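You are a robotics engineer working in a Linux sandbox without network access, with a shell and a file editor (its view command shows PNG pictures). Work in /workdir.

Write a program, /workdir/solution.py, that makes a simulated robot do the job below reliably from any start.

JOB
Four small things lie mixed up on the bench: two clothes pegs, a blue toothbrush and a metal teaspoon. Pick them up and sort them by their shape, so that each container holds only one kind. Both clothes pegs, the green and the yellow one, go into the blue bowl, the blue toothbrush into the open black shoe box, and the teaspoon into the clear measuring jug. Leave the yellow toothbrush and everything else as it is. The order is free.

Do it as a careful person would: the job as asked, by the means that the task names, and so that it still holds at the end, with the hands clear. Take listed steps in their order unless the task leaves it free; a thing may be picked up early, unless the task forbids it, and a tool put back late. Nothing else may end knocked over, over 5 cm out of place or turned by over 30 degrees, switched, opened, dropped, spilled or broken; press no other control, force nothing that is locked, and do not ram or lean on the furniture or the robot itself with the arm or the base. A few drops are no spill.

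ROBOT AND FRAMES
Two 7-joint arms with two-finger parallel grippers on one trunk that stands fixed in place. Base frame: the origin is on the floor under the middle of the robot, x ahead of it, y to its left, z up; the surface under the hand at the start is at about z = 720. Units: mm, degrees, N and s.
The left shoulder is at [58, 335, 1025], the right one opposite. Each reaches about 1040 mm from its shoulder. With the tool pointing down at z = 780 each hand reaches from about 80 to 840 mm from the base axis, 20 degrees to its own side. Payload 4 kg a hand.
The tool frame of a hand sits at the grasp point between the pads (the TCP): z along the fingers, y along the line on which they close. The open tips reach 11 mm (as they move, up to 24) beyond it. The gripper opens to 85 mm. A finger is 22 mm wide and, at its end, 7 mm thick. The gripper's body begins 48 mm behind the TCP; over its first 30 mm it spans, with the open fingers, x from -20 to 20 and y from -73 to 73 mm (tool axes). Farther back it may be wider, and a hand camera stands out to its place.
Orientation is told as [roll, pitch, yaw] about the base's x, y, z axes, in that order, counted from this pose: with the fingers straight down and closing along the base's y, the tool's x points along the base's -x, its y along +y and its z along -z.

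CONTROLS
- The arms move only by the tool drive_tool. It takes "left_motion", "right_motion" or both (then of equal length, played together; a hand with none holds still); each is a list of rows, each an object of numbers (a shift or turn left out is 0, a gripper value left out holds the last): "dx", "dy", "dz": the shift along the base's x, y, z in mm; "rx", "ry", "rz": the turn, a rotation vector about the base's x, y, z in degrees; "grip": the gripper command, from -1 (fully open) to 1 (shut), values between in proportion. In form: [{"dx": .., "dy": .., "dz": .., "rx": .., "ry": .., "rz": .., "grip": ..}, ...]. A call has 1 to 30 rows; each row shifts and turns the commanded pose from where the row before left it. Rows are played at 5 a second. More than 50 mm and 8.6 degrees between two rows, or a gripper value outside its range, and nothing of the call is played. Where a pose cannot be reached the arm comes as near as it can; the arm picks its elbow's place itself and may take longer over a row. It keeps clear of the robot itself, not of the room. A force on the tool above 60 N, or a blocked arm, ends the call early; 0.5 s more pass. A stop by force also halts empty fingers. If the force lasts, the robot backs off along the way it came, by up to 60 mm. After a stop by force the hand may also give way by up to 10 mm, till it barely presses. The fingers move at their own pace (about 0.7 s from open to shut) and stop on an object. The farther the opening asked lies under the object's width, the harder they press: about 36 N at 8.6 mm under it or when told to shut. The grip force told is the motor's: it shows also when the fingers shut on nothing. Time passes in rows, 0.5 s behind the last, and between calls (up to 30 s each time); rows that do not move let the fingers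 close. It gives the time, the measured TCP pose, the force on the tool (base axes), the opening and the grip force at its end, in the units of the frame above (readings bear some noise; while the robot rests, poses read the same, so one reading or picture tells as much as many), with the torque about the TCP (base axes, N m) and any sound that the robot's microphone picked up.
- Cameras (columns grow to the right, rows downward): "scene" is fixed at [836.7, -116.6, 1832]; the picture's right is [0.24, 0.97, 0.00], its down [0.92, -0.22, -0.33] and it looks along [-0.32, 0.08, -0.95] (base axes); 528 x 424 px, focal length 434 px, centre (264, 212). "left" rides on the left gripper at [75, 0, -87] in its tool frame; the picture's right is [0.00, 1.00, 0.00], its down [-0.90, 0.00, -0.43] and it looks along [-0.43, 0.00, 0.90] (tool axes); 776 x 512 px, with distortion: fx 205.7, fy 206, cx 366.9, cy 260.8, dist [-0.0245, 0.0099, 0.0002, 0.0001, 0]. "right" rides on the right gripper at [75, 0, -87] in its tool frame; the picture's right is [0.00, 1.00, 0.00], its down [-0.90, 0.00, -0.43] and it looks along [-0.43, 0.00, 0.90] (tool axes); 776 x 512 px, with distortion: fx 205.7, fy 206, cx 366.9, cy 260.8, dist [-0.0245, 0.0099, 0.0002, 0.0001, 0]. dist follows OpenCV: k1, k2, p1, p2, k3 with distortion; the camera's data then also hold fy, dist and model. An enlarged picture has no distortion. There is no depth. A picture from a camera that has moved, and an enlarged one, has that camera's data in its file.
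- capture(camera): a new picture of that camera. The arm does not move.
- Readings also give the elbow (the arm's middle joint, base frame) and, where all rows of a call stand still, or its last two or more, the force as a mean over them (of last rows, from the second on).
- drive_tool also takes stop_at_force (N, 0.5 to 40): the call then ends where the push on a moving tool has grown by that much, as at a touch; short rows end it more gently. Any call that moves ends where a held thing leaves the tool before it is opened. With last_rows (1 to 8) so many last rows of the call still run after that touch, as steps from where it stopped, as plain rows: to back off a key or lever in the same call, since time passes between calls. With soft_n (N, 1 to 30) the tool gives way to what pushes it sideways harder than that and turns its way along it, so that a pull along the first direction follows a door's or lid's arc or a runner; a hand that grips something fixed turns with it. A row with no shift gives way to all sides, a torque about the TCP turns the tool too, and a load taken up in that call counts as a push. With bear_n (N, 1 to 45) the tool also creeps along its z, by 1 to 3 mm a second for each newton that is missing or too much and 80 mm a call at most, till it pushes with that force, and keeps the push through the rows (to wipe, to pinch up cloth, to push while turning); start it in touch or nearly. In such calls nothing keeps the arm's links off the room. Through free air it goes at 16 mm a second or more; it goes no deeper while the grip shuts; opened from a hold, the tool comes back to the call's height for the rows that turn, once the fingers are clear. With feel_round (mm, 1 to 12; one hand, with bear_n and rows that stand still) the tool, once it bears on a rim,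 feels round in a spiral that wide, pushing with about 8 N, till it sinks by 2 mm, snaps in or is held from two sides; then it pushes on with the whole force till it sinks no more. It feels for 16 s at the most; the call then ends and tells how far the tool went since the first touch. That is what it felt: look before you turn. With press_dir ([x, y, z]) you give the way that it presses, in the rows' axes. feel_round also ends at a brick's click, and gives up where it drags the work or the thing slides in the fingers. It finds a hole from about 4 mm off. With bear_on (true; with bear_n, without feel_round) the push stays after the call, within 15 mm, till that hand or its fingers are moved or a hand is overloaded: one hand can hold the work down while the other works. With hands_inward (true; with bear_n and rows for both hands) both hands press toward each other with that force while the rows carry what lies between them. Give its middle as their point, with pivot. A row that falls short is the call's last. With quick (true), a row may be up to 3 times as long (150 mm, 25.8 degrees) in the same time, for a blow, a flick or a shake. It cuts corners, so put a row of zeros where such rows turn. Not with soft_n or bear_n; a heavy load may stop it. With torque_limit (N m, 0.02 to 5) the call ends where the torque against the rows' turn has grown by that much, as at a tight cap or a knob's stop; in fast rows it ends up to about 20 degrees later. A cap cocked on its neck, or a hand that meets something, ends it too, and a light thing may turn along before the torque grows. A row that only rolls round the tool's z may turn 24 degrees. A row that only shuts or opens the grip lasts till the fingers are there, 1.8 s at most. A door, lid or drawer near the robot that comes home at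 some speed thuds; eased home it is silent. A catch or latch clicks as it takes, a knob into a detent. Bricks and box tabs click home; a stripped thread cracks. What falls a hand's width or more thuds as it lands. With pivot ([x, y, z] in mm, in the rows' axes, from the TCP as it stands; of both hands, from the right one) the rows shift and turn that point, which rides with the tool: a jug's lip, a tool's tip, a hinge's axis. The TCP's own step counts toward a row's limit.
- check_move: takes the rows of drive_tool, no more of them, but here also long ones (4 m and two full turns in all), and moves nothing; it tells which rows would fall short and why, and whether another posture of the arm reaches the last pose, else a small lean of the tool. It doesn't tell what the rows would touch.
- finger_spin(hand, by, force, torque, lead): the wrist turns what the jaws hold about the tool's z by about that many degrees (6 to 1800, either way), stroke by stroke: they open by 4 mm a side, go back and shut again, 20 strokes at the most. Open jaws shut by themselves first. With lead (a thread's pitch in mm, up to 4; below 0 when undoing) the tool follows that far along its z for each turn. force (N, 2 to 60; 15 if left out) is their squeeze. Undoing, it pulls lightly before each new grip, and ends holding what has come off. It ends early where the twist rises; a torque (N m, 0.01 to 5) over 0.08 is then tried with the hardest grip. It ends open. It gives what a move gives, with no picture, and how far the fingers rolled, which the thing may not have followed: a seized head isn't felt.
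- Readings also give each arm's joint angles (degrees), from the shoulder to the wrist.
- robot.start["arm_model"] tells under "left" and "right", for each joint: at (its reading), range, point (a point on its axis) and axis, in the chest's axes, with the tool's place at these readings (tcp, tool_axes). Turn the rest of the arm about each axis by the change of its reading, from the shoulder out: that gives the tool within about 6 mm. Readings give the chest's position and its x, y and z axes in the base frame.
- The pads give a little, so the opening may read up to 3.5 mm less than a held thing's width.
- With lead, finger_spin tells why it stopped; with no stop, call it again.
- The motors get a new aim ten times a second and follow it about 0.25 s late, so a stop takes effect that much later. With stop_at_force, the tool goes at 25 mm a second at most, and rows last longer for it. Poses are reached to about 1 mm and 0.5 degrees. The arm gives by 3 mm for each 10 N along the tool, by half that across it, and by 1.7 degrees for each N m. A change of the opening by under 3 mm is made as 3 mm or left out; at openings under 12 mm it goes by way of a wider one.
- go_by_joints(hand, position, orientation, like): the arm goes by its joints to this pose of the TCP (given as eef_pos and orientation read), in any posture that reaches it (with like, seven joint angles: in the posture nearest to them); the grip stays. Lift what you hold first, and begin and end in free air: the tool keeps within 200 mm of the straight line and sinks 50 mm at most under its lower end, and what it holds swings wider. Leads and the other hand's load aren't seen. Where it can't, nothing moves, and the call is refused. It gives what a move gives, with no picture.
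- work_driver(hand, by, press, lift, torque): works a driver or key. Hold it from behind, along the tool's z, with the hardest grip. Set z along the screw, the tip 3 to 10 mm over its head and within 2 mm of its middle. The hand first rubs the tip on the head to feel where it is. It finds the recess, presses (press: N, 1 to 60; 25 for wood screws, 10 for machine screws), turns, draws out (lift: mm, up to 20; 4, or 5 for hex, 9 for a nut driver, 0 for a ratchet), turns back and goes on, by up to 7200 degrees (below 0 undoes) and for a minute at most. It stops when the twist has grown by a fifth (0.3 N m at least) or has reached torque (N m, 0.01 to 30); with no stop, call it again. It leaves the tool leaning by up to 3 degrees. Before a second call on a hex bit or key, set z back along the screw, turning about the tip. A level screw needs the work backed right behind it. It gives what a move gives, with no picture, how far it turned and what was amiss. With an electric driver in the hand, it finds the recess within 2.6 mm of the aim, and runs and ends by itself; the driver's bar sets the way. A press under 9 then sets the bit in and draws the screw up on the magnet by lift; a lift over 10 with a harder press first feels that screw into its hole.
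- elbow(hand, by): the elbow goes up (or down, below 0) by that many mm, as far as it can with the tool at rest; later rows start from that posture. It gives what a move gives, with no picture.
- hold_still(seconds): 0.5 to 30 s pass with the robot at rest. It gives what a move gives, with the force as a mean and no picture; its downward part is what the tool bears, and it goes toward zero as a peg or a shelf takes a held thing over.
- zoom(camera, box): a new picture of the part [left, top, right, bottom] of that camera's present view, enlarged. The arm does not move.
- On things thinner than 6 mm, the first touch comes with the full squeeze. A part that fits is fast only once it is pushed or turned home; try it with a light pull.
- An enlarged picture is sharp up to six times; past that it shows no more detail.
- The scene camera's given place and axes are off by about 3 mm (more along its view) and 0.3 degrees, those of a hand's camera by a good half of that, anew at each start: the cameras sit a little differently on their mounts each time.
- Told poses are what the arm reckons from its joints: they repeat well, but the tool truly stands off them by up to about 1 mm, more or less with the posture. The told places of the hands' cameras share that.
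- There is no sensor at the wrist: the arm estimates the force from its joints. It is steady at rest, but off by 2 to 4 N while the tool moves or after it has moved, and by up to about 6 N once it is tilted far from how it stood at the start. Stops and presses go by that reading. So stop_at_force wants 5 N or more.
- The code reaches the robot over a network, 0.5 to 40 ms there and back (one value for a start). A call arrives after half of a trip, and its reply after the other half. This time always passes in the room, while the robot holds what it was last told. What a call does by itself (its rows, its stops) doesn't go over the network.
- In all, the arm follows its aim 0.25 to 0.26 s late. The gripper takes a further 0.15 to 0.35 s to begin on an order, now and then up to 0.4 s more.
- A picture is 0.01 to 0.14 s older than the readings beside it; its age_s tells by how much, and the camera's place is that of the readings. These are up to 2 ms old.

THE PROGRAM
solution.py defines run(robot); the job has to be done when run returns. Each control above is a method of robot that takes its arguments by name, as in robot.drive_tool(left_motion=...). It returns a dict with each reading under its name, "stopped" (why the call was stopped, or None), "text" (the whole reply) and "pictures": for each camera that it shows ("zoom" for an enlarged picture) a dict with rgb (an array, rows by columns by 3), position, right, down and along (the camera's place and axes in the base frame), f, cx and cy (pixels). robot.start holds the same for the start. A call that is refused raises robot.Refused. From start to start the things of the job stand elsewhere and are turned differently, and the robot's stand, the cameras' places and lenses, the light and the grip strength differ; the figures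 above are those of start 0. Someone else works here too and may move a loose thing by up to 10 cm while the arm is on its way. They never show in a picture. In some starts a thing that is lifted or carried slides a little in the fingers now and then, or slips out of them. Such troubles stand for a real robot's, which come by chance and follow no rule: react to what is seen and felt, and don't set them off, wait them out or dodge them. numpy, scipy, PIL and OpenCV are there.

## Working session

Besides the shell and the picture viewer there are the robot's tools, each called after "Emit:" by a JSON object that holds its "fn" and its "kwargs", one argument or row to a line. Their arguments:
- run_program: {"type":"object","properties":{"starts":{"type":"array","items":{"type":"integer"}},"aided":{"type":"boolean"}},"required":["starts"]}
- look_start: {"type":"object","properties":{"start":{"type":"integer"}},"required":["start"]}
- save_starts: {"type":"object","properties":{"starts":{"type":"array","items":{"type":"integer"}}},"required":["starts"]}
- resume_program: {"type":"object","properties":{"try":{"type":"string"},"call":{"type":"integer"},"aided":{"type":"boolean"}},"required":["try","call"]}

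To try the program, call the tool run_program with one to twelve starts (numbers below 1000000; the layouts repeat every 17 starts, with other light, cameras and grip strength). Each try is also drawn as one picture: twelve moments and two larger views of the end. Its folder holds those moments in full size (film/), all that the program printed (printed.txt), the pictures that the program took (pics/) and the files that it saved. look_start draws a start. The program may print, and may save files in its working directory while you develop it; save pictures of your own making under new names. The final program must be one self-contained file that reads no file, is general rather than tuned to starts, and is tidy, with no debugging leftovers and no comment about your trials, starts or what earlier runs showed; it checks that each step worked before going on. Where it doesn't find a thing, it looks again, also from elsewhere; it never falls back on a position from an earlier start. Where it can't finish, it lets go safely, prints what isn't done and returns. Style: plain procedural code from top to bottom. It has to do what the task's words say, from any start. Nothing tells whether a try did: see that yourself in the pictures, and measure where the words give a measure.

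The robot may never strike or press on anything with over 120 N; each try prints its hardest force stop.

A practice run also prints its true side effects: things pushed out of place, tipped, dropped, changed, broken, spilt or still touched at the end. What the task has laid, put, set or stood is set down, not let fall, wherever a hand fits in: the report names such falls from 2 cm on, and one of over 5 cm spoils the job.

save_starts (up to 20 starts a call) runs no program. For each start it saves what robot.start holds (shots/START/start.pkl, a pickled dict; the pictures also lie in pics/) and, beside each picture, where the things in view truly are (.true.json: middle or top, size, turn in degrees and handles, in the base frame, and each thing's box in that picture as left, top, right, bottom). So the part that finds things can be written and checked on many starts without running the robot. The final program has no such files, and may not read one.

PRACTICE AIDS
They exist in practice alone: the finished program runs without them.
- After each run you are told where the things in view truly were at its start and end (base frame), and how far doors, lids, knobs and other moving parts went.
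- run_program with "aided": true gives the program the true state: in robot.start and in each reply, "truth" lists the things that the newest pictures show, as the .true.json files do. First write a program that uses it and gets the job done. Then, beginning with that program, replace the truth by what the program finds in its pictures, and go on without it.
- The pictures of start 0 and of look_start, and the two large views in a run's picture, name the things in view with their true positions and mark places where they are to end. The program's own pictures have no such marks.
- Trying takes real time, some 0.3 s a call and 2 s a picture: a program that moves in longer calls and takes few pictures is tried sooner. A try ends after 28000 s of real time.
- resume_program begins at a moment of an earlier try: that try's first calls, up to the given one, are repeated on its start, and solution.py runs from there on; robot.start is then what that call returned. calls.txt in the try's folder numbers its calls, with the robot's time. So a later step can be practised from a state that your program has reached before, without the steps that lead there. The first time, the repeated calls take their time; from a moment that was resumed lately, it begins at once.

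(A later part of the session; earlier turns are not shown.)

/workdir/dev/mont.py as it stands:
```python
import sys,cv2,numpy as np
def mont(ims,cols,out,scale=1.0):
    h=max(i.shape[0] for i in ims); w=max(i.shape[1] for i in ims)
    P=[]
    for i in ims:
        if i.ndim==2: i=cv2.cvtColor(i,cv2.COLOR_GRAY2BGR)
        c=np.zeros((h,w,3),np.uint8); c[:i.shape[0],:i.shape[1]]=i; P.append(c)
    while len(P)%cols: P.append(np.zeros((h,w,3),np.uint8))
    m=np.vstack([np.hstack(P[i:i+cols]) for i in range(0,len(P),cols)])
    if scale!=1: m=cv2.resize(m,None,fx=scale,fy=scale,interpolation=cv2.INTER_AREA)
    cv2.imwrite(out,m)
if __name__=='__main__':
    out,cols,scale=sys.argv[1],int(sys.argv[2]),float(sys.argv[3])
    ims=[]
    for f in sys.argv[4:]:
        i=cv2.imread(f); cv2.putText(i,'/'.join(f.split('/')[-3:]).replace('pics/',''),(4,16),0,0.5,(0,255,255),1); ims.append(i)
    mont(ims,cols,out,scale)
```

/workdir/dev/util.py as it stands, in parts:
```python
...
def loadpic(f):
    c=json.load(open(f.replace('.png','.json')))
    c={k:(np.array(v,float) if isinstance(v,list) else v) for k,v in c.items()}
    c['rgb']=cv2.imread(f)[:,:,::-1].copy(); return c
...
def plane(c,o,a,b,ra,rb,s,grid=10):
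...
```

View /workdir/dev/a.png

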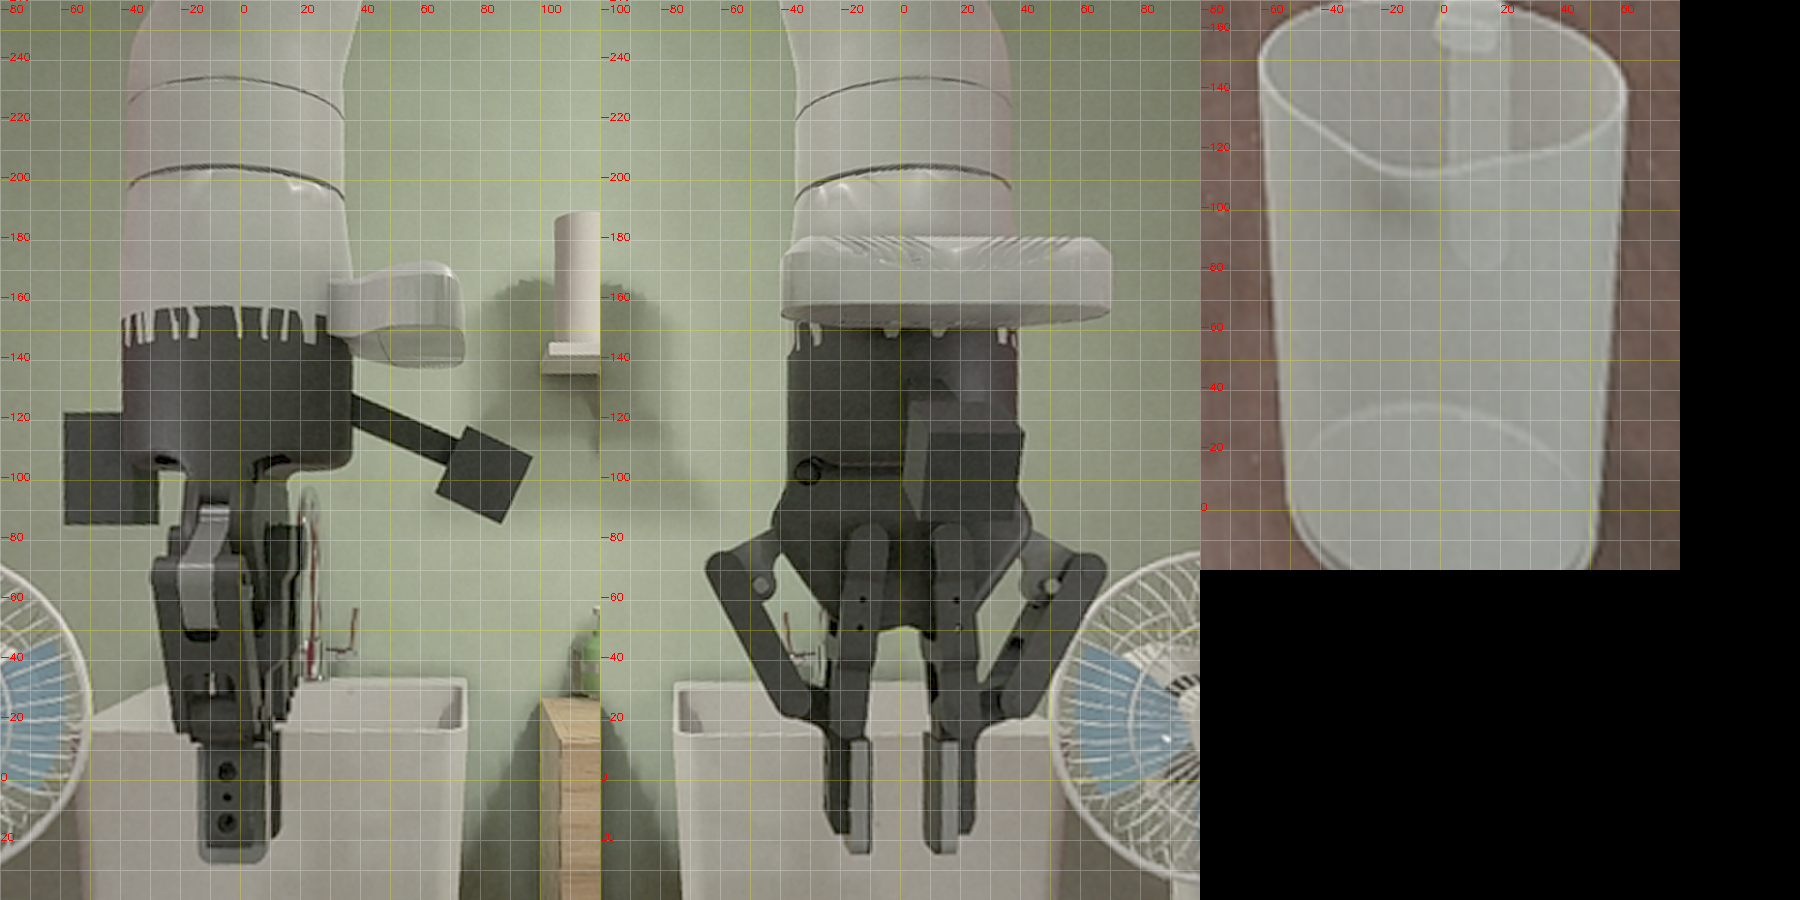

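```bash
cd /workdir; cat > dev/exp_core.py <<'E'
import numpy as np, cv2
from scipy.spatial.transform import Rotation
DOWN=np.diag([-1.,1,-1]); SIDE={'left':1,'right':-1}; S={}
def attitude(yaw,lean=(0,0)):
    return Rotation.from_rotvec([-lean[1],lean[0],0],degrees=True).as_matrix()@Rotation.from_euler('z',yaw,degrees=True).as_matrix()@DOWN
def pose(h):
    s=S['r']; return np.array(s[h+'_eef_pos']), Rotation.from_euler('xyz',s[h+'_orientation'],degrees=True).as_matrix()@DOWN
def split(h,p,R,j7=0):
    up=-R[:,2]; lean=up[:2]/max(np.hypot(*up[:2]),1e-9)*np.degrees(np.arccos(np.clip(up[2],-1,1)))
    Z=attitude(0,lean)@DOWN; Z=Z.T@R@DOWN; yaw=np.degrees(np.arctan2(Z[1,0],Z[0,0]))
    w=p+310*up; mid=np.degrees(np.arctan2(w[1]-335*SIDE[h],w[0]-58))+SIDE[h]*(168-j7)
    return np.r_[p,mid+(yaw-mid+180)%360-180,lean]
def rows_to(h,p,R,step=40,start=None):
    a=split(h,*pose(h),S['r'][h+'_joint angles'][6]); b=split(h,np.array(p,float),R)
    n=int(max(1,np.ceil(np.linalg.norm((b-a)[:3])/step),np.ceil(np.linalg.norm((b-a)[3:])/8)))
    rows=[]; 
    for i in range(n):
        u,v=a+(b-a)*i/n,a+(b-a)*(i+1)/n
        rv=Rotation.from_matrix(attitude(v[3],v[4:])@attitude(u[3],u[4:]).T).as_rotvec(degrees=True)
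        rows.append(dict(zip(['dx','dy','dz','rx','ry','rz'],map(float,np.r_[(v-u)[:3],rv]))))
    return rows
def show(h,tag=''):
    s=S['r']; print(tag,'t',s['t'],s[h+'_eef_pos'],s[h+'_orientation'],'F',s[h+'_contact_force'],'w',s[h+'_gripper_width'],s[h+'_finger_force'],'J',s[h+'_joint angles'],s['stopped'] or '',[ (k,v) for k,v in s.items() if 'sound' in k or 'hear' in k] or '')
def drive(h,rows,**kw):
    for i in range(0,len(rows),30):
        S['r']=S['robot'].drive_tool(**{h+'_motion':rows[i:i+30]},**kw)
        if S['r']['stopped']: break
def move(h,p,R,w=None,step=40,tag='',**kw):
    rows=rows_to(h,p,R,step)
    if w is not None: rows[0]['grip']=1-w/42.5
    drive(h,rows,**kw); show(h,tag)
def grip(h,w):
    drive(h,[{'grip':1-w/42.5}]); show(h,'grip')
def proj(c,P):
    d=np.asarray(P,float)-c['position']; z=d@c['along']
    return np.stack([c['cx']+c['f']*(d@c['right'])/z, c['cy']+c['f']*(d@c['down'])/z],-1)
def truth(name,r=None):
    r=r or S['robot'].capture(camera='scene')
    return [t for t in r['truth'] if t['name']==name]
def zoomat(cam,P,r):
    c=S['robot'].capture(camera=cam)['pictures'][cam]
    u=proj(c,P); H,W=c['rgb'].shape[:2]
    return S['robot'].zoom(camera=cam,box=[int(max(0,u[0]-r)),int(max(0,u[1]-r)),int(min(W,u[0]+r)),int(min(H,u[1]+r))])
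def d2(a): return np.array([np.cos(np.radians(a)),np.sin(np.radians(a))])
E
cat > dev/e1.py <<'E'
def run(robot):
    S['robot']=robot; S['r']=robot.start
    move('left',[330,430,1130],attitude(45,(-10,20)),w=0,tag='park'); move('right',[330,-430,1130],attitude(-45,(-10,-20)),w=0,tag='park')
    for c in ('scene','left','right'): robot.capture(camera=c)
    # spoon
    u=d2(85); g=np.r_[np.array([521,8])-50*u,720]
    R=attitude(85-360,-30*u)
    move('right',[470,-100,1000],R,w=24,tag='over')
    move('right',g+[0,0,30]-24*R[:,2],R,tag='near')
    zoomat('right',[521,8,725],200)
    move('right',g+[0,0,0]-24*R[:,2],R,step=2,stop_at_force=7,tag='touch')
    print(S['r']['text'])
    drive('right',[{},{},{}]); show('right','rest')
    drive('right',[{'dz':1.0}]); show('right','up1')
    drive('right',[{'dz':1.0}]); show('right','up1')
    drive('right',[{'dz':1.0}]); show('right','up1')
    grip('right',0); print(truth('teaspoon'))
    robot.capture(camera='right')
    p,_=pose('right'); move('right',p+[0,0,60],R,step=15,tag='lift'); print(truth('teaspoon'))
    move('right',[420,-20,1000],R,tag='lift'); 
    R2=attitude(-180,(30,0))
    move('right',[450,-80,1000],R2,tag='show'); print(truth('teaspoon'))
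    robot.capture(camera='right')
    move('left',[450,200,1040],attitude(0,(0,70)),w=85,tag='viewer')
    zoomat('left',[400,-80,990],90)
    zoomat('left',[400,-80,1080],160)
    move('left',[450,263,900],attitude(10,(0,0)),w=85,tag='bowl')
    zoomat('left',[644,263,762],120)
    move('left',[700,263,980],attitude(10,(0,0)),w=0,tag='bowl')
    zoomat('left',[644,263,762],90)
    move('left',[644,263,765],attitude(10,(0,0)),tag='bowl')
    move('left',[644,263,740],attitude(10,(0,0)),step=2,stop_at_force=7,tag='bowl touch')
    drive('left',[{},{},{}]); show('left','rest')
    move('left',[644,263,900],attitude(10,(0,0)),tag='up')
    move('left',[450,160,900],attitude(10,(0,0)),tag='up')
    move('left',[450,160,760],attitude(10,(0,0)),tag='up')
    move('left',[450,160,735],attitude(10,(0,0)),step=2,stop_at_force=7,tag='bench touch')
    drive('left',[{},{},{}]); show('left','rest')
    for k in range(4): drive('left',[{'dz':1.0}]); show('left','up1')
    move('left',[450,160,900],attitude(10,(0,0)),tag='up')
    print(truth('teaspoon'))
E
cat dev/exp_core.py dev/e1.py > solution.py
```

```text
(no output)
```

Emit:
{"fn": "run_program", "kwargs": {
  "starts": [0],
  "aided": true
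}}

```text
start 0: the program ran to its end; ended at 69 s after 50 calls; force stops 0; side effects: none; picture: runs/003_start0/film.png
truly, at the start (base frame, mm): clothes peg middle [429.0, 240.0, 725.0], turned 67.0 degrees; rinsing bowl middle [644.0, 263.0, 762.0], turned 7.0 degrees; clothes peg middle [530.0, 142.0, 725.0], turned -169.0 degrees; spare toothbrush middle [438.0, 49.0, 728.0], turned -74.0 degrees; shoe box middle [735.0, -29.0, 778.0], turned 98.0 degrees; teaspoon middle [521.0, 8.0, 727.0], turned 85.0 degrees; measuring jug middle [438.0, -316.0, 792.0], turned -70.0 degrees; peg arm middle [438.0, 244.0, 725.0], turned to -0.0 degrees (shut 0.0, open 13.0); peg arm middle [522.0, 147.0, 725.0], turned to -0.0 degrees (shut 0.0, open 13.0)
truly, at the end (base frame, mm): clothes peg middle [429.0, 240.0, 725.0], turned 67.0 degrees; rinsing bowl middle [645.0, 263.0, 762.0], turned 7.0 degrees; clothes peg middle [530.0, 142.0, 725.0], turned -169.0 degrees; spare toothbrush middle [438.0, 49.0, 728.0], turned -74.0 degrees; shoe box middle [735.0, -29.0, 778.0], turned 98.0 degrees; teaspoon middle [521.0, 8.0, 727.0], turned 85.0 degrees; measuring jug middle [438.0, -316.0, 792.0], turned -70.0 degrees; peg arm middle [522.0, 147.0, 725.0], turned to -0.0 degrees (shut 0.0, open 13.0); peg arm middle [438.0, 244.0, 725.0], turned to -0.0 degrees (shut 0.0, open 13.0)
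truly, parts that move: peg arm turns from 0 (shut) to 13 (open) degrees: -0 at the start, -0 to -0 on the way, -0 at the end; peg arm turns from 0 (shut) to 13 (open) degrees: -0 at the start, -0 to -0 on the way, -0 at the end
 J [1.5, 34.3, 34.3, 109.3, -67.3, 104.1, -119.4]  
bowl t 48.2 [451.0, 261.2, 898.6] [-0.2, -0.1, 9.6] F [-1.1, 0.0, 1.0] w 85.2 0.0 J [2.3, 22.7, -9.8, 108.6, 4.8, 48.9, 155.8]  
bowl t 50.3 [699.2, 263.1, 979.4] [0.0, 0.4, 10.2] F [-1.2, 1.0, 0.5] w 0.0 27.3 J [3.6, 52.1, -7.5, 37.4, 5.7, 91.1, 161.7]  
bowl t 52.1 [644.9, 262.9, 766.0] [-0.2, -0.2, 10.1] F [-0.4, 0.1, 0.5] w 0.0 27.5 J [2.7, 54.6, -7.1, 74.1, 7.2, 51.5, 158.5]  
bowl touch t 55.1 [643.3, 263.4, 748.1] [0.1, -0.2, 9.8] F [-1.1, -0.1, 2.9] w 0.0 27.1 J [2.9, 56.1, -7.0, 74.7, 7.9, 49.5, 158.3] stopped in row 12 (left hand): the force on the tool changed by as much as was asked; the commanded pose now lies on the row's line, as far along as the tool got 
rest t 56.2 [643.4, 263.1, 748.2] [0.1, -0.3, 9.8] F [-1.0, -0.3, 2.1] w 0.0 27.2 J [2.9, 56.0, -7.0, 74.7, 7.9, 49.5, 158.2]  
up t 57.8 [644.3, 263.6, 900.0] [0.2, 0.0, 9.8] F [-0.8, -0.2, 1.7] w 0.0 27.2 J [2.2, 45.1, -8.8, 66.5, 6.9, 69.0, 159.3]  
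up t 59.5 [448.8, 159.4, 899.6] [-0.1, 0.0, 9.9] F [-1.3, 0.0, 2.0] w 0.0 27.3 J [15.2, 25.9, -11.5, 103.3, 6.2, 51.4, 140.7]  
up t 60.8 [450.5, 159.9, 760.2] [-0.1, 0.1, 10.3] F [-0.4, -0.1, 1.8] w 0.0 27.2 J [17.9, 41.0, -7.7, 110.2, 10.0, 29.4, 137.3]  
bench touch t 63.7 [451.1, 160.0, 744.2] [-0.2, 0.0, 10.3] F [-1.9, -0.5, 1.7] w 0.0 27.4 J [18.2, 43.0, -7.3, 110.5, 10.7, 27.0, 136.6] stopped in row 12 (left hand): the force on the tool changed by as much as was asked; the commanded pose now lies on the row's line, as far along as the tool got 
rest t 64.8 [451.0, 160.1, 744.2] [-0.2, 0.0, 10.3] F [-1.9, -0.5, 1.3] w 0.0 27.8 J [18.2, 43.0, -7.3, 110.6, 10.7, 27.0, 136.6]  
up1 t 65.5 [450.8, 160.0, 745.3] [-0.2, 0.0, 10.3] F [-2.2, -0.3, 0.4] w 0.0 27.0 J [18.1, 42.9, -7.4, 110.5, 10.7, 27.1, 136.6]  
up1 t 66.2 [450.8, 159.8, 746.3] [-0.2, 0.0, 10.3] F [-1.9, -0.5, 0.0] w 0.0 27.5 J [18.1, 42.7, -7.4, 110.5, 10.7, 27.3, 136.6]  
up1 t 67.0 [451.0, 159.7, 747.5] [-0.2, 0.0, 10.3] F [-1.5, -0.2, 0.6] w 0.0 27.6 J [18.0, 42.6, -7.5, 110.5, 10.7, 27.5, 136.6]  
up1 t 67.7 [451.1, 159.7, 747.4] [-0.2, 0.0, 10.3] F [-1.5, -0.4, 0.6] w 0.0 27.2 J [18.0, 42.6, -7.5, 110.5, 10.7, 27.5, 136.6]  
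up t 69.0 [449.3, 160.9, 901.3] [0.2, -0.2, 9.8] F [-0.5, 1.1, 0.3] w 0.0 27.3 J [15.2, 25.8, -11.7, 103.1, 6.8, 51.8, 140.3]  
[{'name': 'teaspoon', 'centre': [521.0, 8.0, 727.0], 'size': [140.0, 29.0, 14.0], 'yaw': 85.0, 'tilt': 0, 'foot_top_z': [720.0, 734.0], 'handles': [[519.0, -11.0, 727.0]]}]
```

```bash
cd /workdir; head -42 runs/003_start0/printed.txt | grep -v -E '^(left|right|chest)_?' | cut -c1-260; ls runs/003_start0/pics/*.png | xargs -n1 basename | tr '\n' ' '
```

```text
park t 3.0 [330.1, 430.4, 1130.1] [-21.1, 6.9, 43.7] F [-0.6, 0.8, 0.1] w 0.0 18.9 J [8.8, -4.8, 48.4, 98.3, -18.0, 90.0, 175.2]  
park t 5.7 [329.8, -429.9, 1129.0] [21.3, 7.0, -43.9] F [0.3, 1.1, 0.6] w 0.0 27.0 J [6.1, -4.5, 46.2, 98.6, -18.4, 89.9, 175.5]  
over t 12.1 [469.6, -98.8, 1001.4] [-0.3, -29.8, 85.2] F [-0.8, 1.7, 0.9] w 24.0 0.0 J [32.6, 18.8, 28.6, 102.4, -44.0, 62.6, -79.0]  
near t 13.8 [516.1, -54.2, 772.0] [0.2, -30.1, 85.1] F [0.0, -0.6, 0.2] w 24.0 0.0 J [25.9, 47.3, 16.4, 104.5, -70.8, 42.8, -50.6]  
touch t 17.6 [515.9, -54.3, 746.4] [0.1, -30.0, 85.0] F [-0.3, -0.9, 2.8] w 24.0 0.1 J [24.8, 50.3, 14.5, 104.6, -74.1, 40.7, -46.5] stopped in row 16 (right hand): the force on the tool changed by as much as was asked; the commanded pose now lies on the row's
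t: 17.6
stopped in row 16 (right hand): the force on the tool changed by as much as was asked; the commanded pose now lies on the row's line, as far along as the tool got
rest t 18.7 [515.9, -53.9, 746.4] [0.1, -30.0, 85.1] F [-0.3, -0.3, 2.2] w 24.0 0.1 J [24.8, 50.3, 14.5, 104.6, -74.1, 40.7, -46.5]  
up1 t 19.4 [516.0, -54.1, 747.4] [0.1, -30.0, 85.0] F [0.0, -0.7, 0.6] w 24.0 0.1 J [24.8, 50.1, 14.5, 104.6, -74.0, 40.8, -46.6]  
up1 t 20.1 [516.2, -54.0, 748.5] [0.1, -30.1, 85.1] F [-0.3, -1.2, 1.0] w 24.0 0.0 J [24.9, 50.0, 14.6, 104.6, -73.8, 40.9, -46.8]  
up1 t 20.9 [516.2, -53.9, 749.8] [0.1, -30.1, 85.0] F [-1.0, -1.1, 0.4] w 24.0 0.0 J [24.9, 49.9, 14.7, 104.6, -73.7, 41.0, -47.0]  
grip t 22.2 [516.2, -53.9, 749.8] [0.1, -30.1, 85.0] F [-0.9, -1.1, 0.3] w 0.0 29.0 J [24.9, 49.9, 14.7, 104.6, -73.7, 41.0, -47.0]  
[{'name': 'teaspoon', 'centre': [521.0, 8.0, 727.0], 'size': [140.0, 29.0, 14.0], 'yaw': 85.0, 'tilt': 0, 'foot_top_z': [720.0, 734.0], 'handles': [[519.0, -11.0, 727.0]]}]
lift t 23.6 [515.7, -54.3, 809.3] [0.0, -30.0, 85.1] F [0.3, 0.3, -0.1] w 0.0 29.2 J [27.2, 42.8, 18.1, 104.2, -65.8, 45.1, -56.6]  
[{'name': 'teaspoon', 'centre': [521.0, 8.0, 727.0], 'size': [140.0, 29.0, 14.0], 'yaw': 85.0, 'tilt': 0, 'foot_top_z': [720.0, 734.0], 'handles': [[519.0, -11.0, 727.0]]}]
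lift t 25.5 [420.2, -19.7, 1000.4] [-0.1, -29.7, 84.9] F [1.1, 0.1, 0.6] w 0.0 28.9 J [44.2, 15.7, 25.2, 106.5, -42.8, 53.4, -91.3]  
show t 28.8 [449.8, -80.2, 1000.5] [-0.2, -30.2, 180.0] F [0.9, 2.1, 2.1] w 0.0 29.5 J [28.7, 43.7, 9.7, 57.7, -17.6, 107.3, -21.1]  
[{'name': 'teaspoon', 'centre': [521.0, 8.0, 727.0], 'size': [140.0, 29.0, 14.0], 'yaw': 85.0, 'tilt': 0, 'foot_top_z': [720.0, 734.0], 'handles': [[519.0, -11.0, 727.0]]}]
viewer t 37.9 [451.0, 198.1, 1037.3] [-69.8, 0.4, 0.0] F [0.7, 1.6, -1.8] w 85.2 0.1 J [1.5, 34.3, 34.3, 109.3, -67.3, 104.1, -119.4]  
bowl t 48.2 [451.0, 261.2, 898.6] [-0.2, -0.1, 9.6] F [-1.1, 0.0, 1.0] w 85.2 0.0 J [2.3, 22.7, -9.8, 108.6, 4.8, 48.9, 155.8]  
bowl t 50.3 [699.2, 263.1, 979.4] [0.0, 0.4, 10.2] F [-1.2, 1.0, 0.5] w 0.0 27.3 J [3.6, 52.1, -7.5, 37.4, 5.7, 91.1, 161.7]  
bowl t 52.1 [644.9, 262.9, 766.0] [-0.2, -0.2, 10.1] F [-0.4, 0.1, 0.5] w 0.0 27.5 J [2.7, 54.6, -7.1, 74.1, 7.2, 51.5, 158.5]  
bowl touch t 55.1 [643.3, 263.4, 748.1] [0.1, -0.2, 9.8] F [-1.1, -0.1, 2.9] w 0.0 27.1 J [2.9, 56.1, -7.0, 74.7, 7.9, 49.5, 158.3] stopped in row 12 (left hand): the force on the tool changed by as much as was asked; the commanded pose now lies on the row's l
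000_left.png 000_right.png 000_scene.png 004_scene.png 005_left.png 006_right.png 010_right.png 011_zoom.png 019_scene.png 020_right.png 022_scene.png 026_scene.png 027_right.png 031_left.png 032_zoom.png 033_left.png 034_zoom.png 038_left.png 039_zoom.png 042_left.png 043_zoom.png 060_scene.png 
```

```bash
cd /workdir; P=runs/003_start0/pics; python3 dev/mont.py dev/a.png 2 1 $P/011_zoom.png $P/020_right.png $P/005_left.png $P/006_right.png $P/039_zoom.png $P/004_scene.png
```

```text
(no output)
```

View /workdir/dev/a.png

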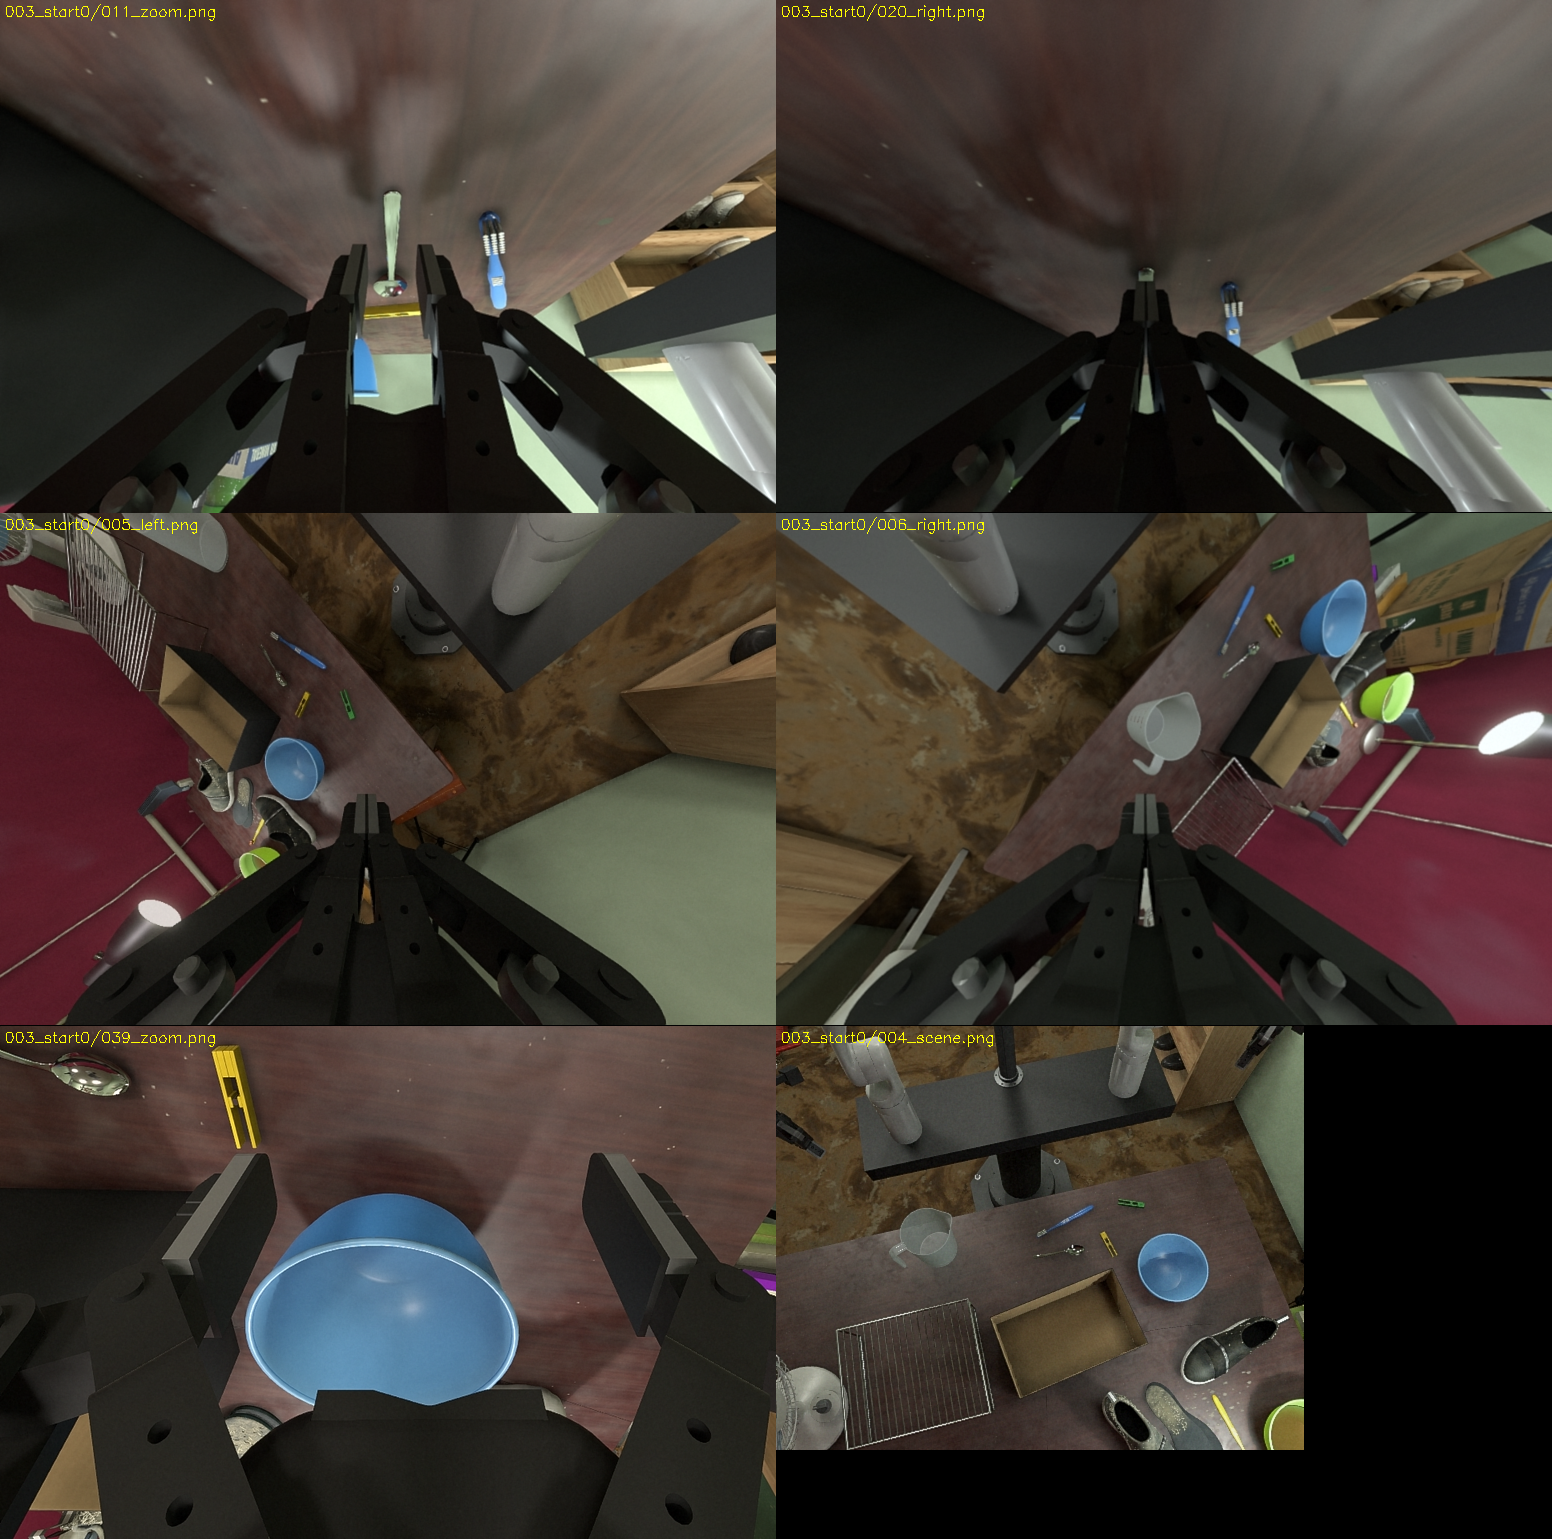

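```bash
cd /workdir/dev; cat >> util.py <<'E'
def ray(c,u):
    p=np.array([[u]],float)
    K=np.array([[c['f'],0,c['cx']],[0,c.get('fy',c['f']),c['cy']],[0,0,1]])
    x,y=cv2.undistortPoints(p,K,c.get('dist',np.zeros(5)))[0,0]
    d=c['along']+x*c['right']+y*c['down']; return d/np.linalg.norm(d)
def tri(*obs):
    A=np.zeros((3,3)); b=np.zeros(3)
    for c,u in obs:
        d=ray(c,u); M=np.eye(3)-np.outer(d,d); A+=M; b+=M@c['position']
    return np.linalg.solve(A,b).round()
def onplane(c,u,z):
    d=ray(c,u); return (c['position']+d*(z-c['position'][2])/d[2]).round(1)
E
python3 -c "
from util import *
P='../runs/003_start0/pics/'
L=loadpic(P+'005_left.png');R=loadpic(P+'006_right.png')
print('lamp',tri((L,(160,400)),(R,(734,220))))
Q='../runs/002_start0/pics/'
print('fan hub',tri((loadpic(Q+'025_zoom.png'),(468,362)),(loadpic('../shots/0/pics/000_right.png'),(70,415))))
print('wall',onplane(L,(470,333),0),onplane(L,(670,242),0))
"
cat > e2.py <<'E'
def run(robot):
    S['robot']=robot; S['r']=robot.start
    move('left',[330,400,1130],attitude(60,(0,0)),w=0,tag='park')
    u=d2(85); g=np.r_[np.array([521,8])-50*u,720]
    R=attitude(85-360,(0,0))
    move('right',[470,-100,1000],R,w=24,tag='over')
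    move('right',g+[0,0,10]-24*R[:,2],R,tag='near')
    move('right',g+[0,0,-5]-24*R[:,2],R,step=2,stop_at_force=7,tag='touch')
    drive('right',[{'dz':1.0}]); show('right','up1')
    grip('right',0); print(truth('teaspoon'))
    robot.capture(camera='right')
    p,_=pose('right'); move('right',p+[0,0,60],R,step=15,tag='lift'); print(truth('teaspoon'))
    move('right',[420,-20,1000],R,tag='lift'); 
    R2=attitude(-180,(0,0))
    move('right',[450,-80,1000],R2,tag='show'); print(truth('teaspoon'))
    robot.capture(camera='right')
    move('left',[450,130,980],attitude(10,(0,70)),w=85,tag='viewer')
    zoomat('left',[400,-80,990],70)
    move('left',[330,400,1130],attitude(60,(0,0)),w=0,tag='park')
    move('right',[420,-20,1000],R,tag='back'); 
    move('right',p+[0,0,20],R,tag='back'); move('right',p,R,step=4,tag='back'); grip('right',24)
    print(truth('teaspoon'))
    move('right',p+[0,0,60],R,tag='back')
    R=attitude(85-360,-30*u); g=np.r_[np.array([521,8])-44*u,720]
    move('right',g+[0,0,15]-24*R[:,2],R,tag='near')
    move('right',g+[0,0,0]-24*R[:,2],R,step=2,stop_at_force=7,tag='touch')
    drive('right',[{'dz':0.8}]); show('right','up1')
    grip('right',0); print(truth('teaspoon'))
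    p,_=pose('right'); move('right',p+[0,0,60],R,step=15,tag='lift'); print(truth('teaspoon'))
    move('right',[420,-20,1000],R,tag='lift'); 
    R2=attitude(-180,(30,0))
    move('right',[450,-80,1000],R2,tag='show'); print(truth('teaspoon'))
    robot.capture(camera='right')
    move('left',[450,130,980],attitude(10,(0,70)),w=85,tag='viewer')
    zoomat('left',[400,-80,990],70)
E
cat exp_core.py e2.py > ../solution.py
```

```text
lamp [1140.  324. 1036.]
fan hub [ 893. -885.  939.]
wall [ 669.8 1147.4    0. ] [-239.6 1148.5    0. ]
```

Emit:
{"fn": "run_program", "kwargs": {
  "starts": [0],
  "aided": true
}}

```text
start 0: the program ran to its end; ended at 53 s after 39 calls; force stops 0; side effects: none; picture: runs/004_start0/film.png
truly, at the start (base frame, mm): clothes peg middle [429.0, 240.0, 725.0], turned 67.0 degrees; rinsing bowl middle [644.0, 263.0, 762.0], turned 7.0 degrees; clothes peg middle [530.0, 142.0, 725.0], turned -169.0 degrees; spare toothbrush middle [438.0, 49.0, 728.0], turned -74.0 degrees; shoe box middle [735.0, -29.0, 778.0], turned 98.0 degrees; teaspoon middle [521.0, 8.0, 727.0], turned 85.0 degrees; measuring jug middle [438.0, -316.0, 792.0], turned -70.0 degrees; peg arm middle [438.0, 244.0, 725.0], turned to -0.0 degrees (shut 0.0, open 13.0); peg arm middle [522.0, 147.0, 725.0], turned to -0.0 degrees (shut 0.0, open 13.0)
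truly, at the end (base frame, mm): clothes peg middle [429.0, 240.0, 725.0], turned 67.0 degrees; rinsing bowl middle [644.0, 263.0, 762.0], turned 7.0 degrees; clothes peg middle [530.0, 142.0, 725.0], turned -169.0 degrees; spare toothbrush middle [438.0, 49.0, 728.0], turned -74.0 degrees; shoe box middle [735.0, -29.0, 778.0], turned 98.0 degrees; teaspoon middle [518.0, 9.0, 727.0], turned 85.0 degrees; measuring jug middle [438.0, -316.0, 792.0], turned -70.0 degrees; peg arm middle [522.0, 147.0, 725.0], turned to -0.0 degrees (shut 0.0, open 13.0); peg arm middle [438.0, 244.0, 725.0], turned to -0.0 degrees (shut 0.0, open 13.0)
truly, parts that move: peg arm turns from 0 (shut) to 13 (open) degrees: -0 at the start, -0 to -0 on the way, -0 at the end; peg arm turns from 0 (shut) to 13 (open) degrees: -0 at the start, -0 to -0 on the way, -0 at the end; peg arm turns from 0 (shut) to 13 (open) degrees: -0 at the start, -0 to -0 on the way, -0 at the end
.0, 1.0] w 8.4 36.0 J [48.1, 51.3, 27.8, 87.5, -29.2, 48.1, -104.8]  
back t 35.3 [516.6, -40.9, 746.0] [0.2, -0.1, 84.8] F [-0.9, -0.2, 2.1] w 8.4 35.9 J [47.4, 53.5, 26.8, 86.9, -30.0, 47.0, -104.3]  
grip t 36.6 [516.6, -40.9, 745.9] [0.2, -0.1, 84.8] F [-1.0, -0.1, 2.2] w 24.4 0.0 J [47.4, 53.5, 26.8, 86.9, -30.0, 47.0, -104.3]  
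[{'name': 'teaspoon', 'centre': [520.0, 9.0, 727.0], 'size': [140.0, 29.0, 14.0], 'yaw': 85.0, 'tilt': 0, 'foot_top_z': [720.0, 734.0], 'handles': [[519.0, -11.0, 727.0]]}]
back t 37.6 [516.5, -41.3, 805.5] [-0.2, 0.0, 85.3] F [0.2, -0.2, -0.7] w 24.4 0.0 J [49.1, 47.9, 29.4, 85.8, -26.9, 53.2, -106.2]  
near t 39.1 [516.4, -47.8, 756.3] [0.3, -29.9, 84.9] F [1.3, 0.6, -1.2] w 24.4 0.1 J [7.9, 49.7, -12.4, 103.2, -48.7, 25.1, -66.0]  
touch t 41.3 [515.9, -47.4, 746.4] [-0.1, -29.8, 85.2] F [0.9, -0.2, 1.3] w 24.4 0.0 J [7.2, 51.0, -13.6, 103.6, -49.5, 23.1, -64.2] stopped in row 8 (right hand): the force on the tool changed by as much as was asked; the commanded pose now lies on the row's line, as far along as the tool got 
up1 t 42.0 [515.8, -47.3, 746.5] [-0.2, -29.9, 85.2] F [0.8, 0.2, 0.8] w 24.4 0.0 J [7.2, 51.0, -13.6, 103.6, -49.6, 23.0, -64.2]  
grip t 43.3 [516.3, -47.5, 748.8] [-0.2, -29.9, 85.2] F [-0.8, -0.1, 4.2] w 0.0 25.5 J [7.3, 50.7, -13.4, 103.5, -49.4, 23.4, -64.4]  
[{'name': 'teaspoon', 'centre': [519.0, 9.0, 727.0], 'size': [140.0, 29.0, 14.0], 'yaw': 85.0, 'tilt': 3, 'foot_top_z': [719.0, 735.0], 'handles': [[517.0, -10.0, 727.0]]}]
lift t 44.2 [516.5, -47.7, 782.0] [-0.2, -30.0, 85.1] F [-1.2, -0.8, 0.3] w 0.0 26.4 J [9.0, 46.2, -10.8, 103.6, -47.8, 27.6, -68.3] stopped in row 3 (right hand): the held thing left the tool; the commanded pose is now the measured one 
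[{'name': 'teaspoon', 'centre': [518.0, 9.0, 727.0], 'size': [140.0, 29.0, 14.0], 'yaw': 85.0, 'tilt': 0, 'foot_top_z': [720.0, 734.0], 'handles': [[517.0, -10.0, 727.0]]}]
lift t 46.3 [419.4, -19.4, 1000.4] [-0.2, -29.9, 85.1] F [1.7, -0.2, -1.1] w 0.0 25.1 J [22.7, 15.2, -1.9, 106.0, -34.6, 48.5, -98.4]  
show t 49.6 [450.6, -80.5, 999.2] [0.3, -30.0, 179.8] F [0.8, 0.5, 1.0] w 0.0 26.1 J [18.3, 44.9, -14.5, 56.8, -4.8, 105.4, -31.3]  
[{'name': 'teaspoon', 'centre': [518.0, 9.0, 727.0], 'size': [140.0, 29.0, 14.0], 'yaw': 85.0, 'tilt': 0, 'foot_top_z': [720.0, 734.0], 'handles': [[517.0, -10.0, 727.0]]}]
viewer t 52.6 [449.8, 129.6, 979.5] [-69.6, 9.6, 3.4] F [-0.4, 0.8, -1.7] w 85.2 0.1 J [-56.7, 77.0, -86.4, 113.4, 12.6, 35.5, 155.4]
```

```bash
cd /workdir; head -16 runs/004_start0/printed.txt | cut -c1-200; ls runs/004_start0/pics/*.png | xargs -n1 basename | tr '\n' ' '; cd dev; python3 -c "
from util import *
P='../runs/004_start0/pics/'
z=sorted(glob.glob(P+'*zoom.png'))[0]
a=plane(loadpic(z),[450,-80,1000],[-1,0,0],[0,0,-1],(-40,140),(-30,50),8)
r=sorted(glob.glob(P+'*right.png'))
cv2.imwrite('a.png',np.vstack([a,np.pad(np.hstack([cv2.resize(cv2.imread(f)[150:400,200:540],None,fx=2,fy=2) for f in r[1:3]]),((0,0),(0,80),(0,0)))]))"
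```

```text
park t 2.2 [329.5, 401.1, 1130.3] [-0.2, 0.2, 60.1] F [-0.3, -1.6, 0.9] w 0.0 18.8 J [-56.2, -5.1, -36.0, 94.7, -3.3, 89.3, 140.2]  
over t 10.2 [471.7, -99.8, 999.8] [0.2, -0.1, 84.8] F [0.0, -0.1, -0.5] w 24.0 0.1 J [53.6, 27.0, 38.4, 84.9, -17.2, 74.2, -108.7]  
near t 12.3 [516.6, -42.1, 753.4] [0.0, 0.2, 85.0] F [-1.2, 1.2, 2.5] w 23.6 0.1 J [48.3, 52.9, 28.2, 87.0, -30.3, 47.9, -103.9]  
touch t 14.6 [516.3, -41.6, 744.0] [0.0, 0.1, 85.0] F [-2.1, 0.1, 3.0] w 23.6 0.1 J [48.1, 53.8, 27.8, 87.2, -30.8, 46.8, -103.6] stopped in row 8 (right hand): the force on the tool changed by as muc
up1 t 15.3 [516.3, -41.3, 745.0] [-0.1, 0.1, 85.0] F [-0.9, 0.9, 2.1] w 24.0 0.1 J [48.2, 53.7, 27.8, 87.1, -30.8, 46.9, -103.7]  
grip t 16.6 [516.5, -41.4, 745.5] [-0.1, 0.2, 85.0] F [-0.5, 0.7, 3.3] w 8.4 35.4 J [48.2, 53.7, 27.9, 87.1, -30.7, 47.0, -103.7]  
[{'name': 'teaspoon', 'centre': [521.0, 8.0, 729.0], 'size': [140.0, 29.0, 14.0], 'yaw': 85.0, 'tilt': 3, 'foot_top_z': [719.0, 738.0], 'handles': [[519.0, -11.0, 728.0]]}]
lift t 18.2 [516.2, -40.8, 805.2] [-0.2, -0.2, 85.1] F [-1.0, 0.3, 2.4] w 8.4 35.7 J [49.4, 48.0, 30.2, 86.0, -27.9, 53.4, -105.6]  
[{'name': 'teaspoon', 'centre': [520.0, 9.0, 789.0], 'size': [140.0, 29.0, 14.0], 'yaw': 85.0, 'tilt': 3, 'foot_top_z': [778.0, 799.0], 'handles': [[519.0, -11.0, 788.0]]}]
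lift t 20.1 [419.6, -20.8, 1000.8] [0.1, -0.1, 85.0] F [-2.4, -1.6, 1.5] w 8.4 35.9 J [63.9, 27.0, 36.7, 84.3, -16.6, 74.2, -120.7]  
show t 23.1 [449.9, -78.6, 998.5] [0.1, 0.1, -180.0] F [-0.7, 0.4, 0.3] w 8.4 35.6 J [44.1, 23.6, 16.8, 86.2, -6.9, 71.2, -26.3]  
[{'name': 'teaspoon', 'centre': [400.0, -79.0, 982.0], 'size': [140.0, 29.0, 14.0], 'yaw': -180.0, 'tilt': 4, 'foot_top_z': [971.0, 992.0], 'handles': [[419.0, -79.0, 981.0]]}]
viewer t 25.9 [449.6, 129.2, 979.7] [-69.6, 9.4, 3.1] F [0.5, 2.4, -2.8] w 84.8 0.1 J [-55.8, 68.8, -77.5, 113.3, -7.6, 35.6, 175.2]  
park t 28.7 [330.2, 400.4, 1130.3] [-0.5, -0.3, 60.3] F [-0.6, 0.3, -0.3] w 0.0 29.1 J [-115.4, 11.9, -113.1, 94.6, 10.9, 89.6, 121.5]  
back t 31.6 [420.6, -19.9, 999.8] [0.1, 0.2, 85.2] F [-0.9, -0.5, -0.8] w 8.4 36.0 J [63.4, 27.2, 35.6, 83.9, -15.9, 74.2, -121.2]  
back t 33.8 [515.9, -42.4, 765.2] [-0.3, -0.1, 84.8] F [-2.2, 0.0, 1.0] w 8.4 36.0 J [48.1, 51.3, 27.8, 87.5, -29.2, 48.1, -104.8]  
000_left.png 000_right.png 000_scene.png 010_scene.png 011_right.png 013_scene.png 016_scene.png 017_right.png 019_left.png 020_zoom.png 028_scene.png 035_scene.png 037_scene.png 041_scene.png 042_right.png 044_left.png 045_zoom.png 
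```

View /workdir/dev/a.png

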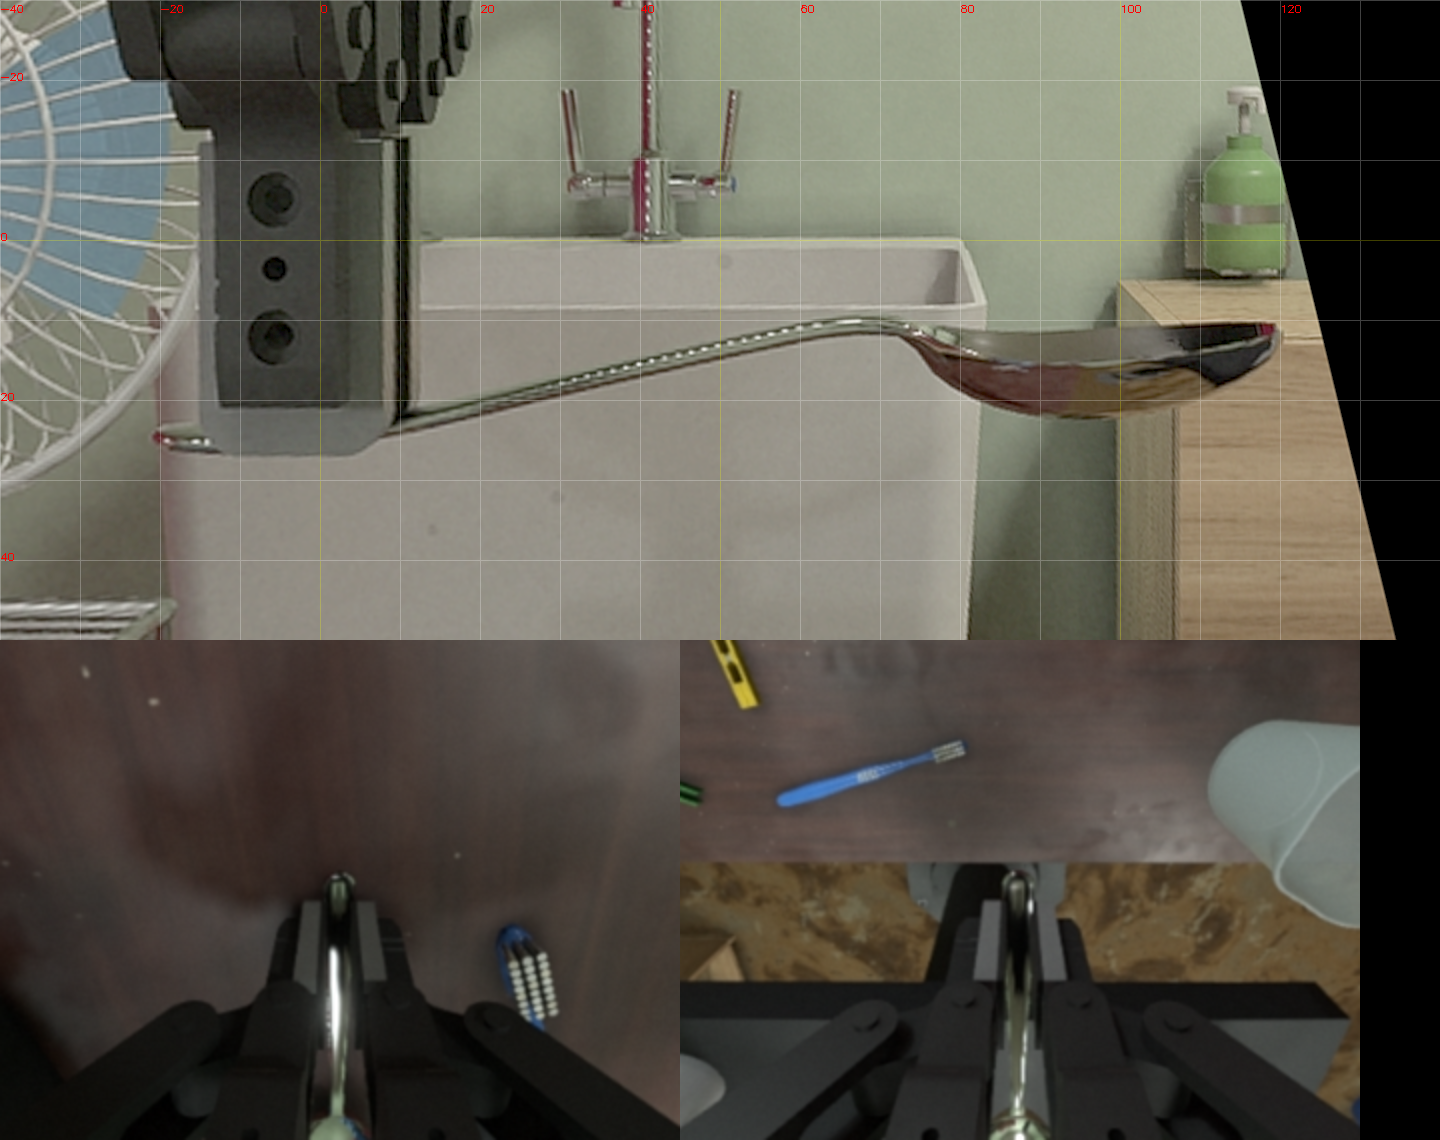

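```bash
cd /workdir/dev; cat > e3.py <<'E'
import pickle
def run(robot):
    S['robot']=robot; S['r']=robot.start; out={}
    PARK={'left':([300,430,1130],attitude(65)),'right':([300,-430,1130],attitude(-65))}
    global show
    show=lambda *a:None
    for h in PARK: move(h,*PARK[h],w=0)
    r=robot.capture(camera='scene'); T=r['truth']; out['scene_full']=r['pictures']['scene']; out['truth']=T
    out['scene']=[robot.zoom(camera='scene',box=[a,b,a+264,b+212])['pictures']['zoom'] for a in (0,264) for b in (0,212)]
    out['close']=[]
    for h,names in (('left',['clothes peg','spare toothbrush','rinsing bowl']),('right',['teaspoon','shoe box','measuring jug'])):
        for t in [t for n in names for t in T if t['name']==n]:
            c=np.array(t['centre']); small=t['size'][2]<30
            yaw=np.degrees(np.arctan2(c[1]-335*SIDE[h],c[0]-58))+SIDE[h]*45
            R=attitude(yaw)
            move(h,np.r_[c[:2]-(75 if small else 30)*R[:2,0],920 if small else 1020],R)
            r=robot.capture(camera=h); w=r['pictures'][h]; pics=[w]
            if small:
                u=proj(w,c+np.array([[a,b,0] for a in(-115,115) for b in (-115,115)])@R.T)
                lo,hi=np.maximum(u.min(0),0),np.minimum(u.max(0),[776,512])
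                pics.insert(0,robot.zoom(camera=h,box=[int(lo[0]),int(lo[1]),int(hi[0]),int(hi[1])])['pictures']['zoom'])
            out['close'].append(dict(name=t['name'],hand=h,pics=pics,truth=r['truth'],pose=pose(h),want=t))
        move(h,*PARK[h])
    pickle.dump(out,open('data.pkl','wb'))
E
cat exp_core.py e3.py > ../solution.py
```

```text
(no output)
```

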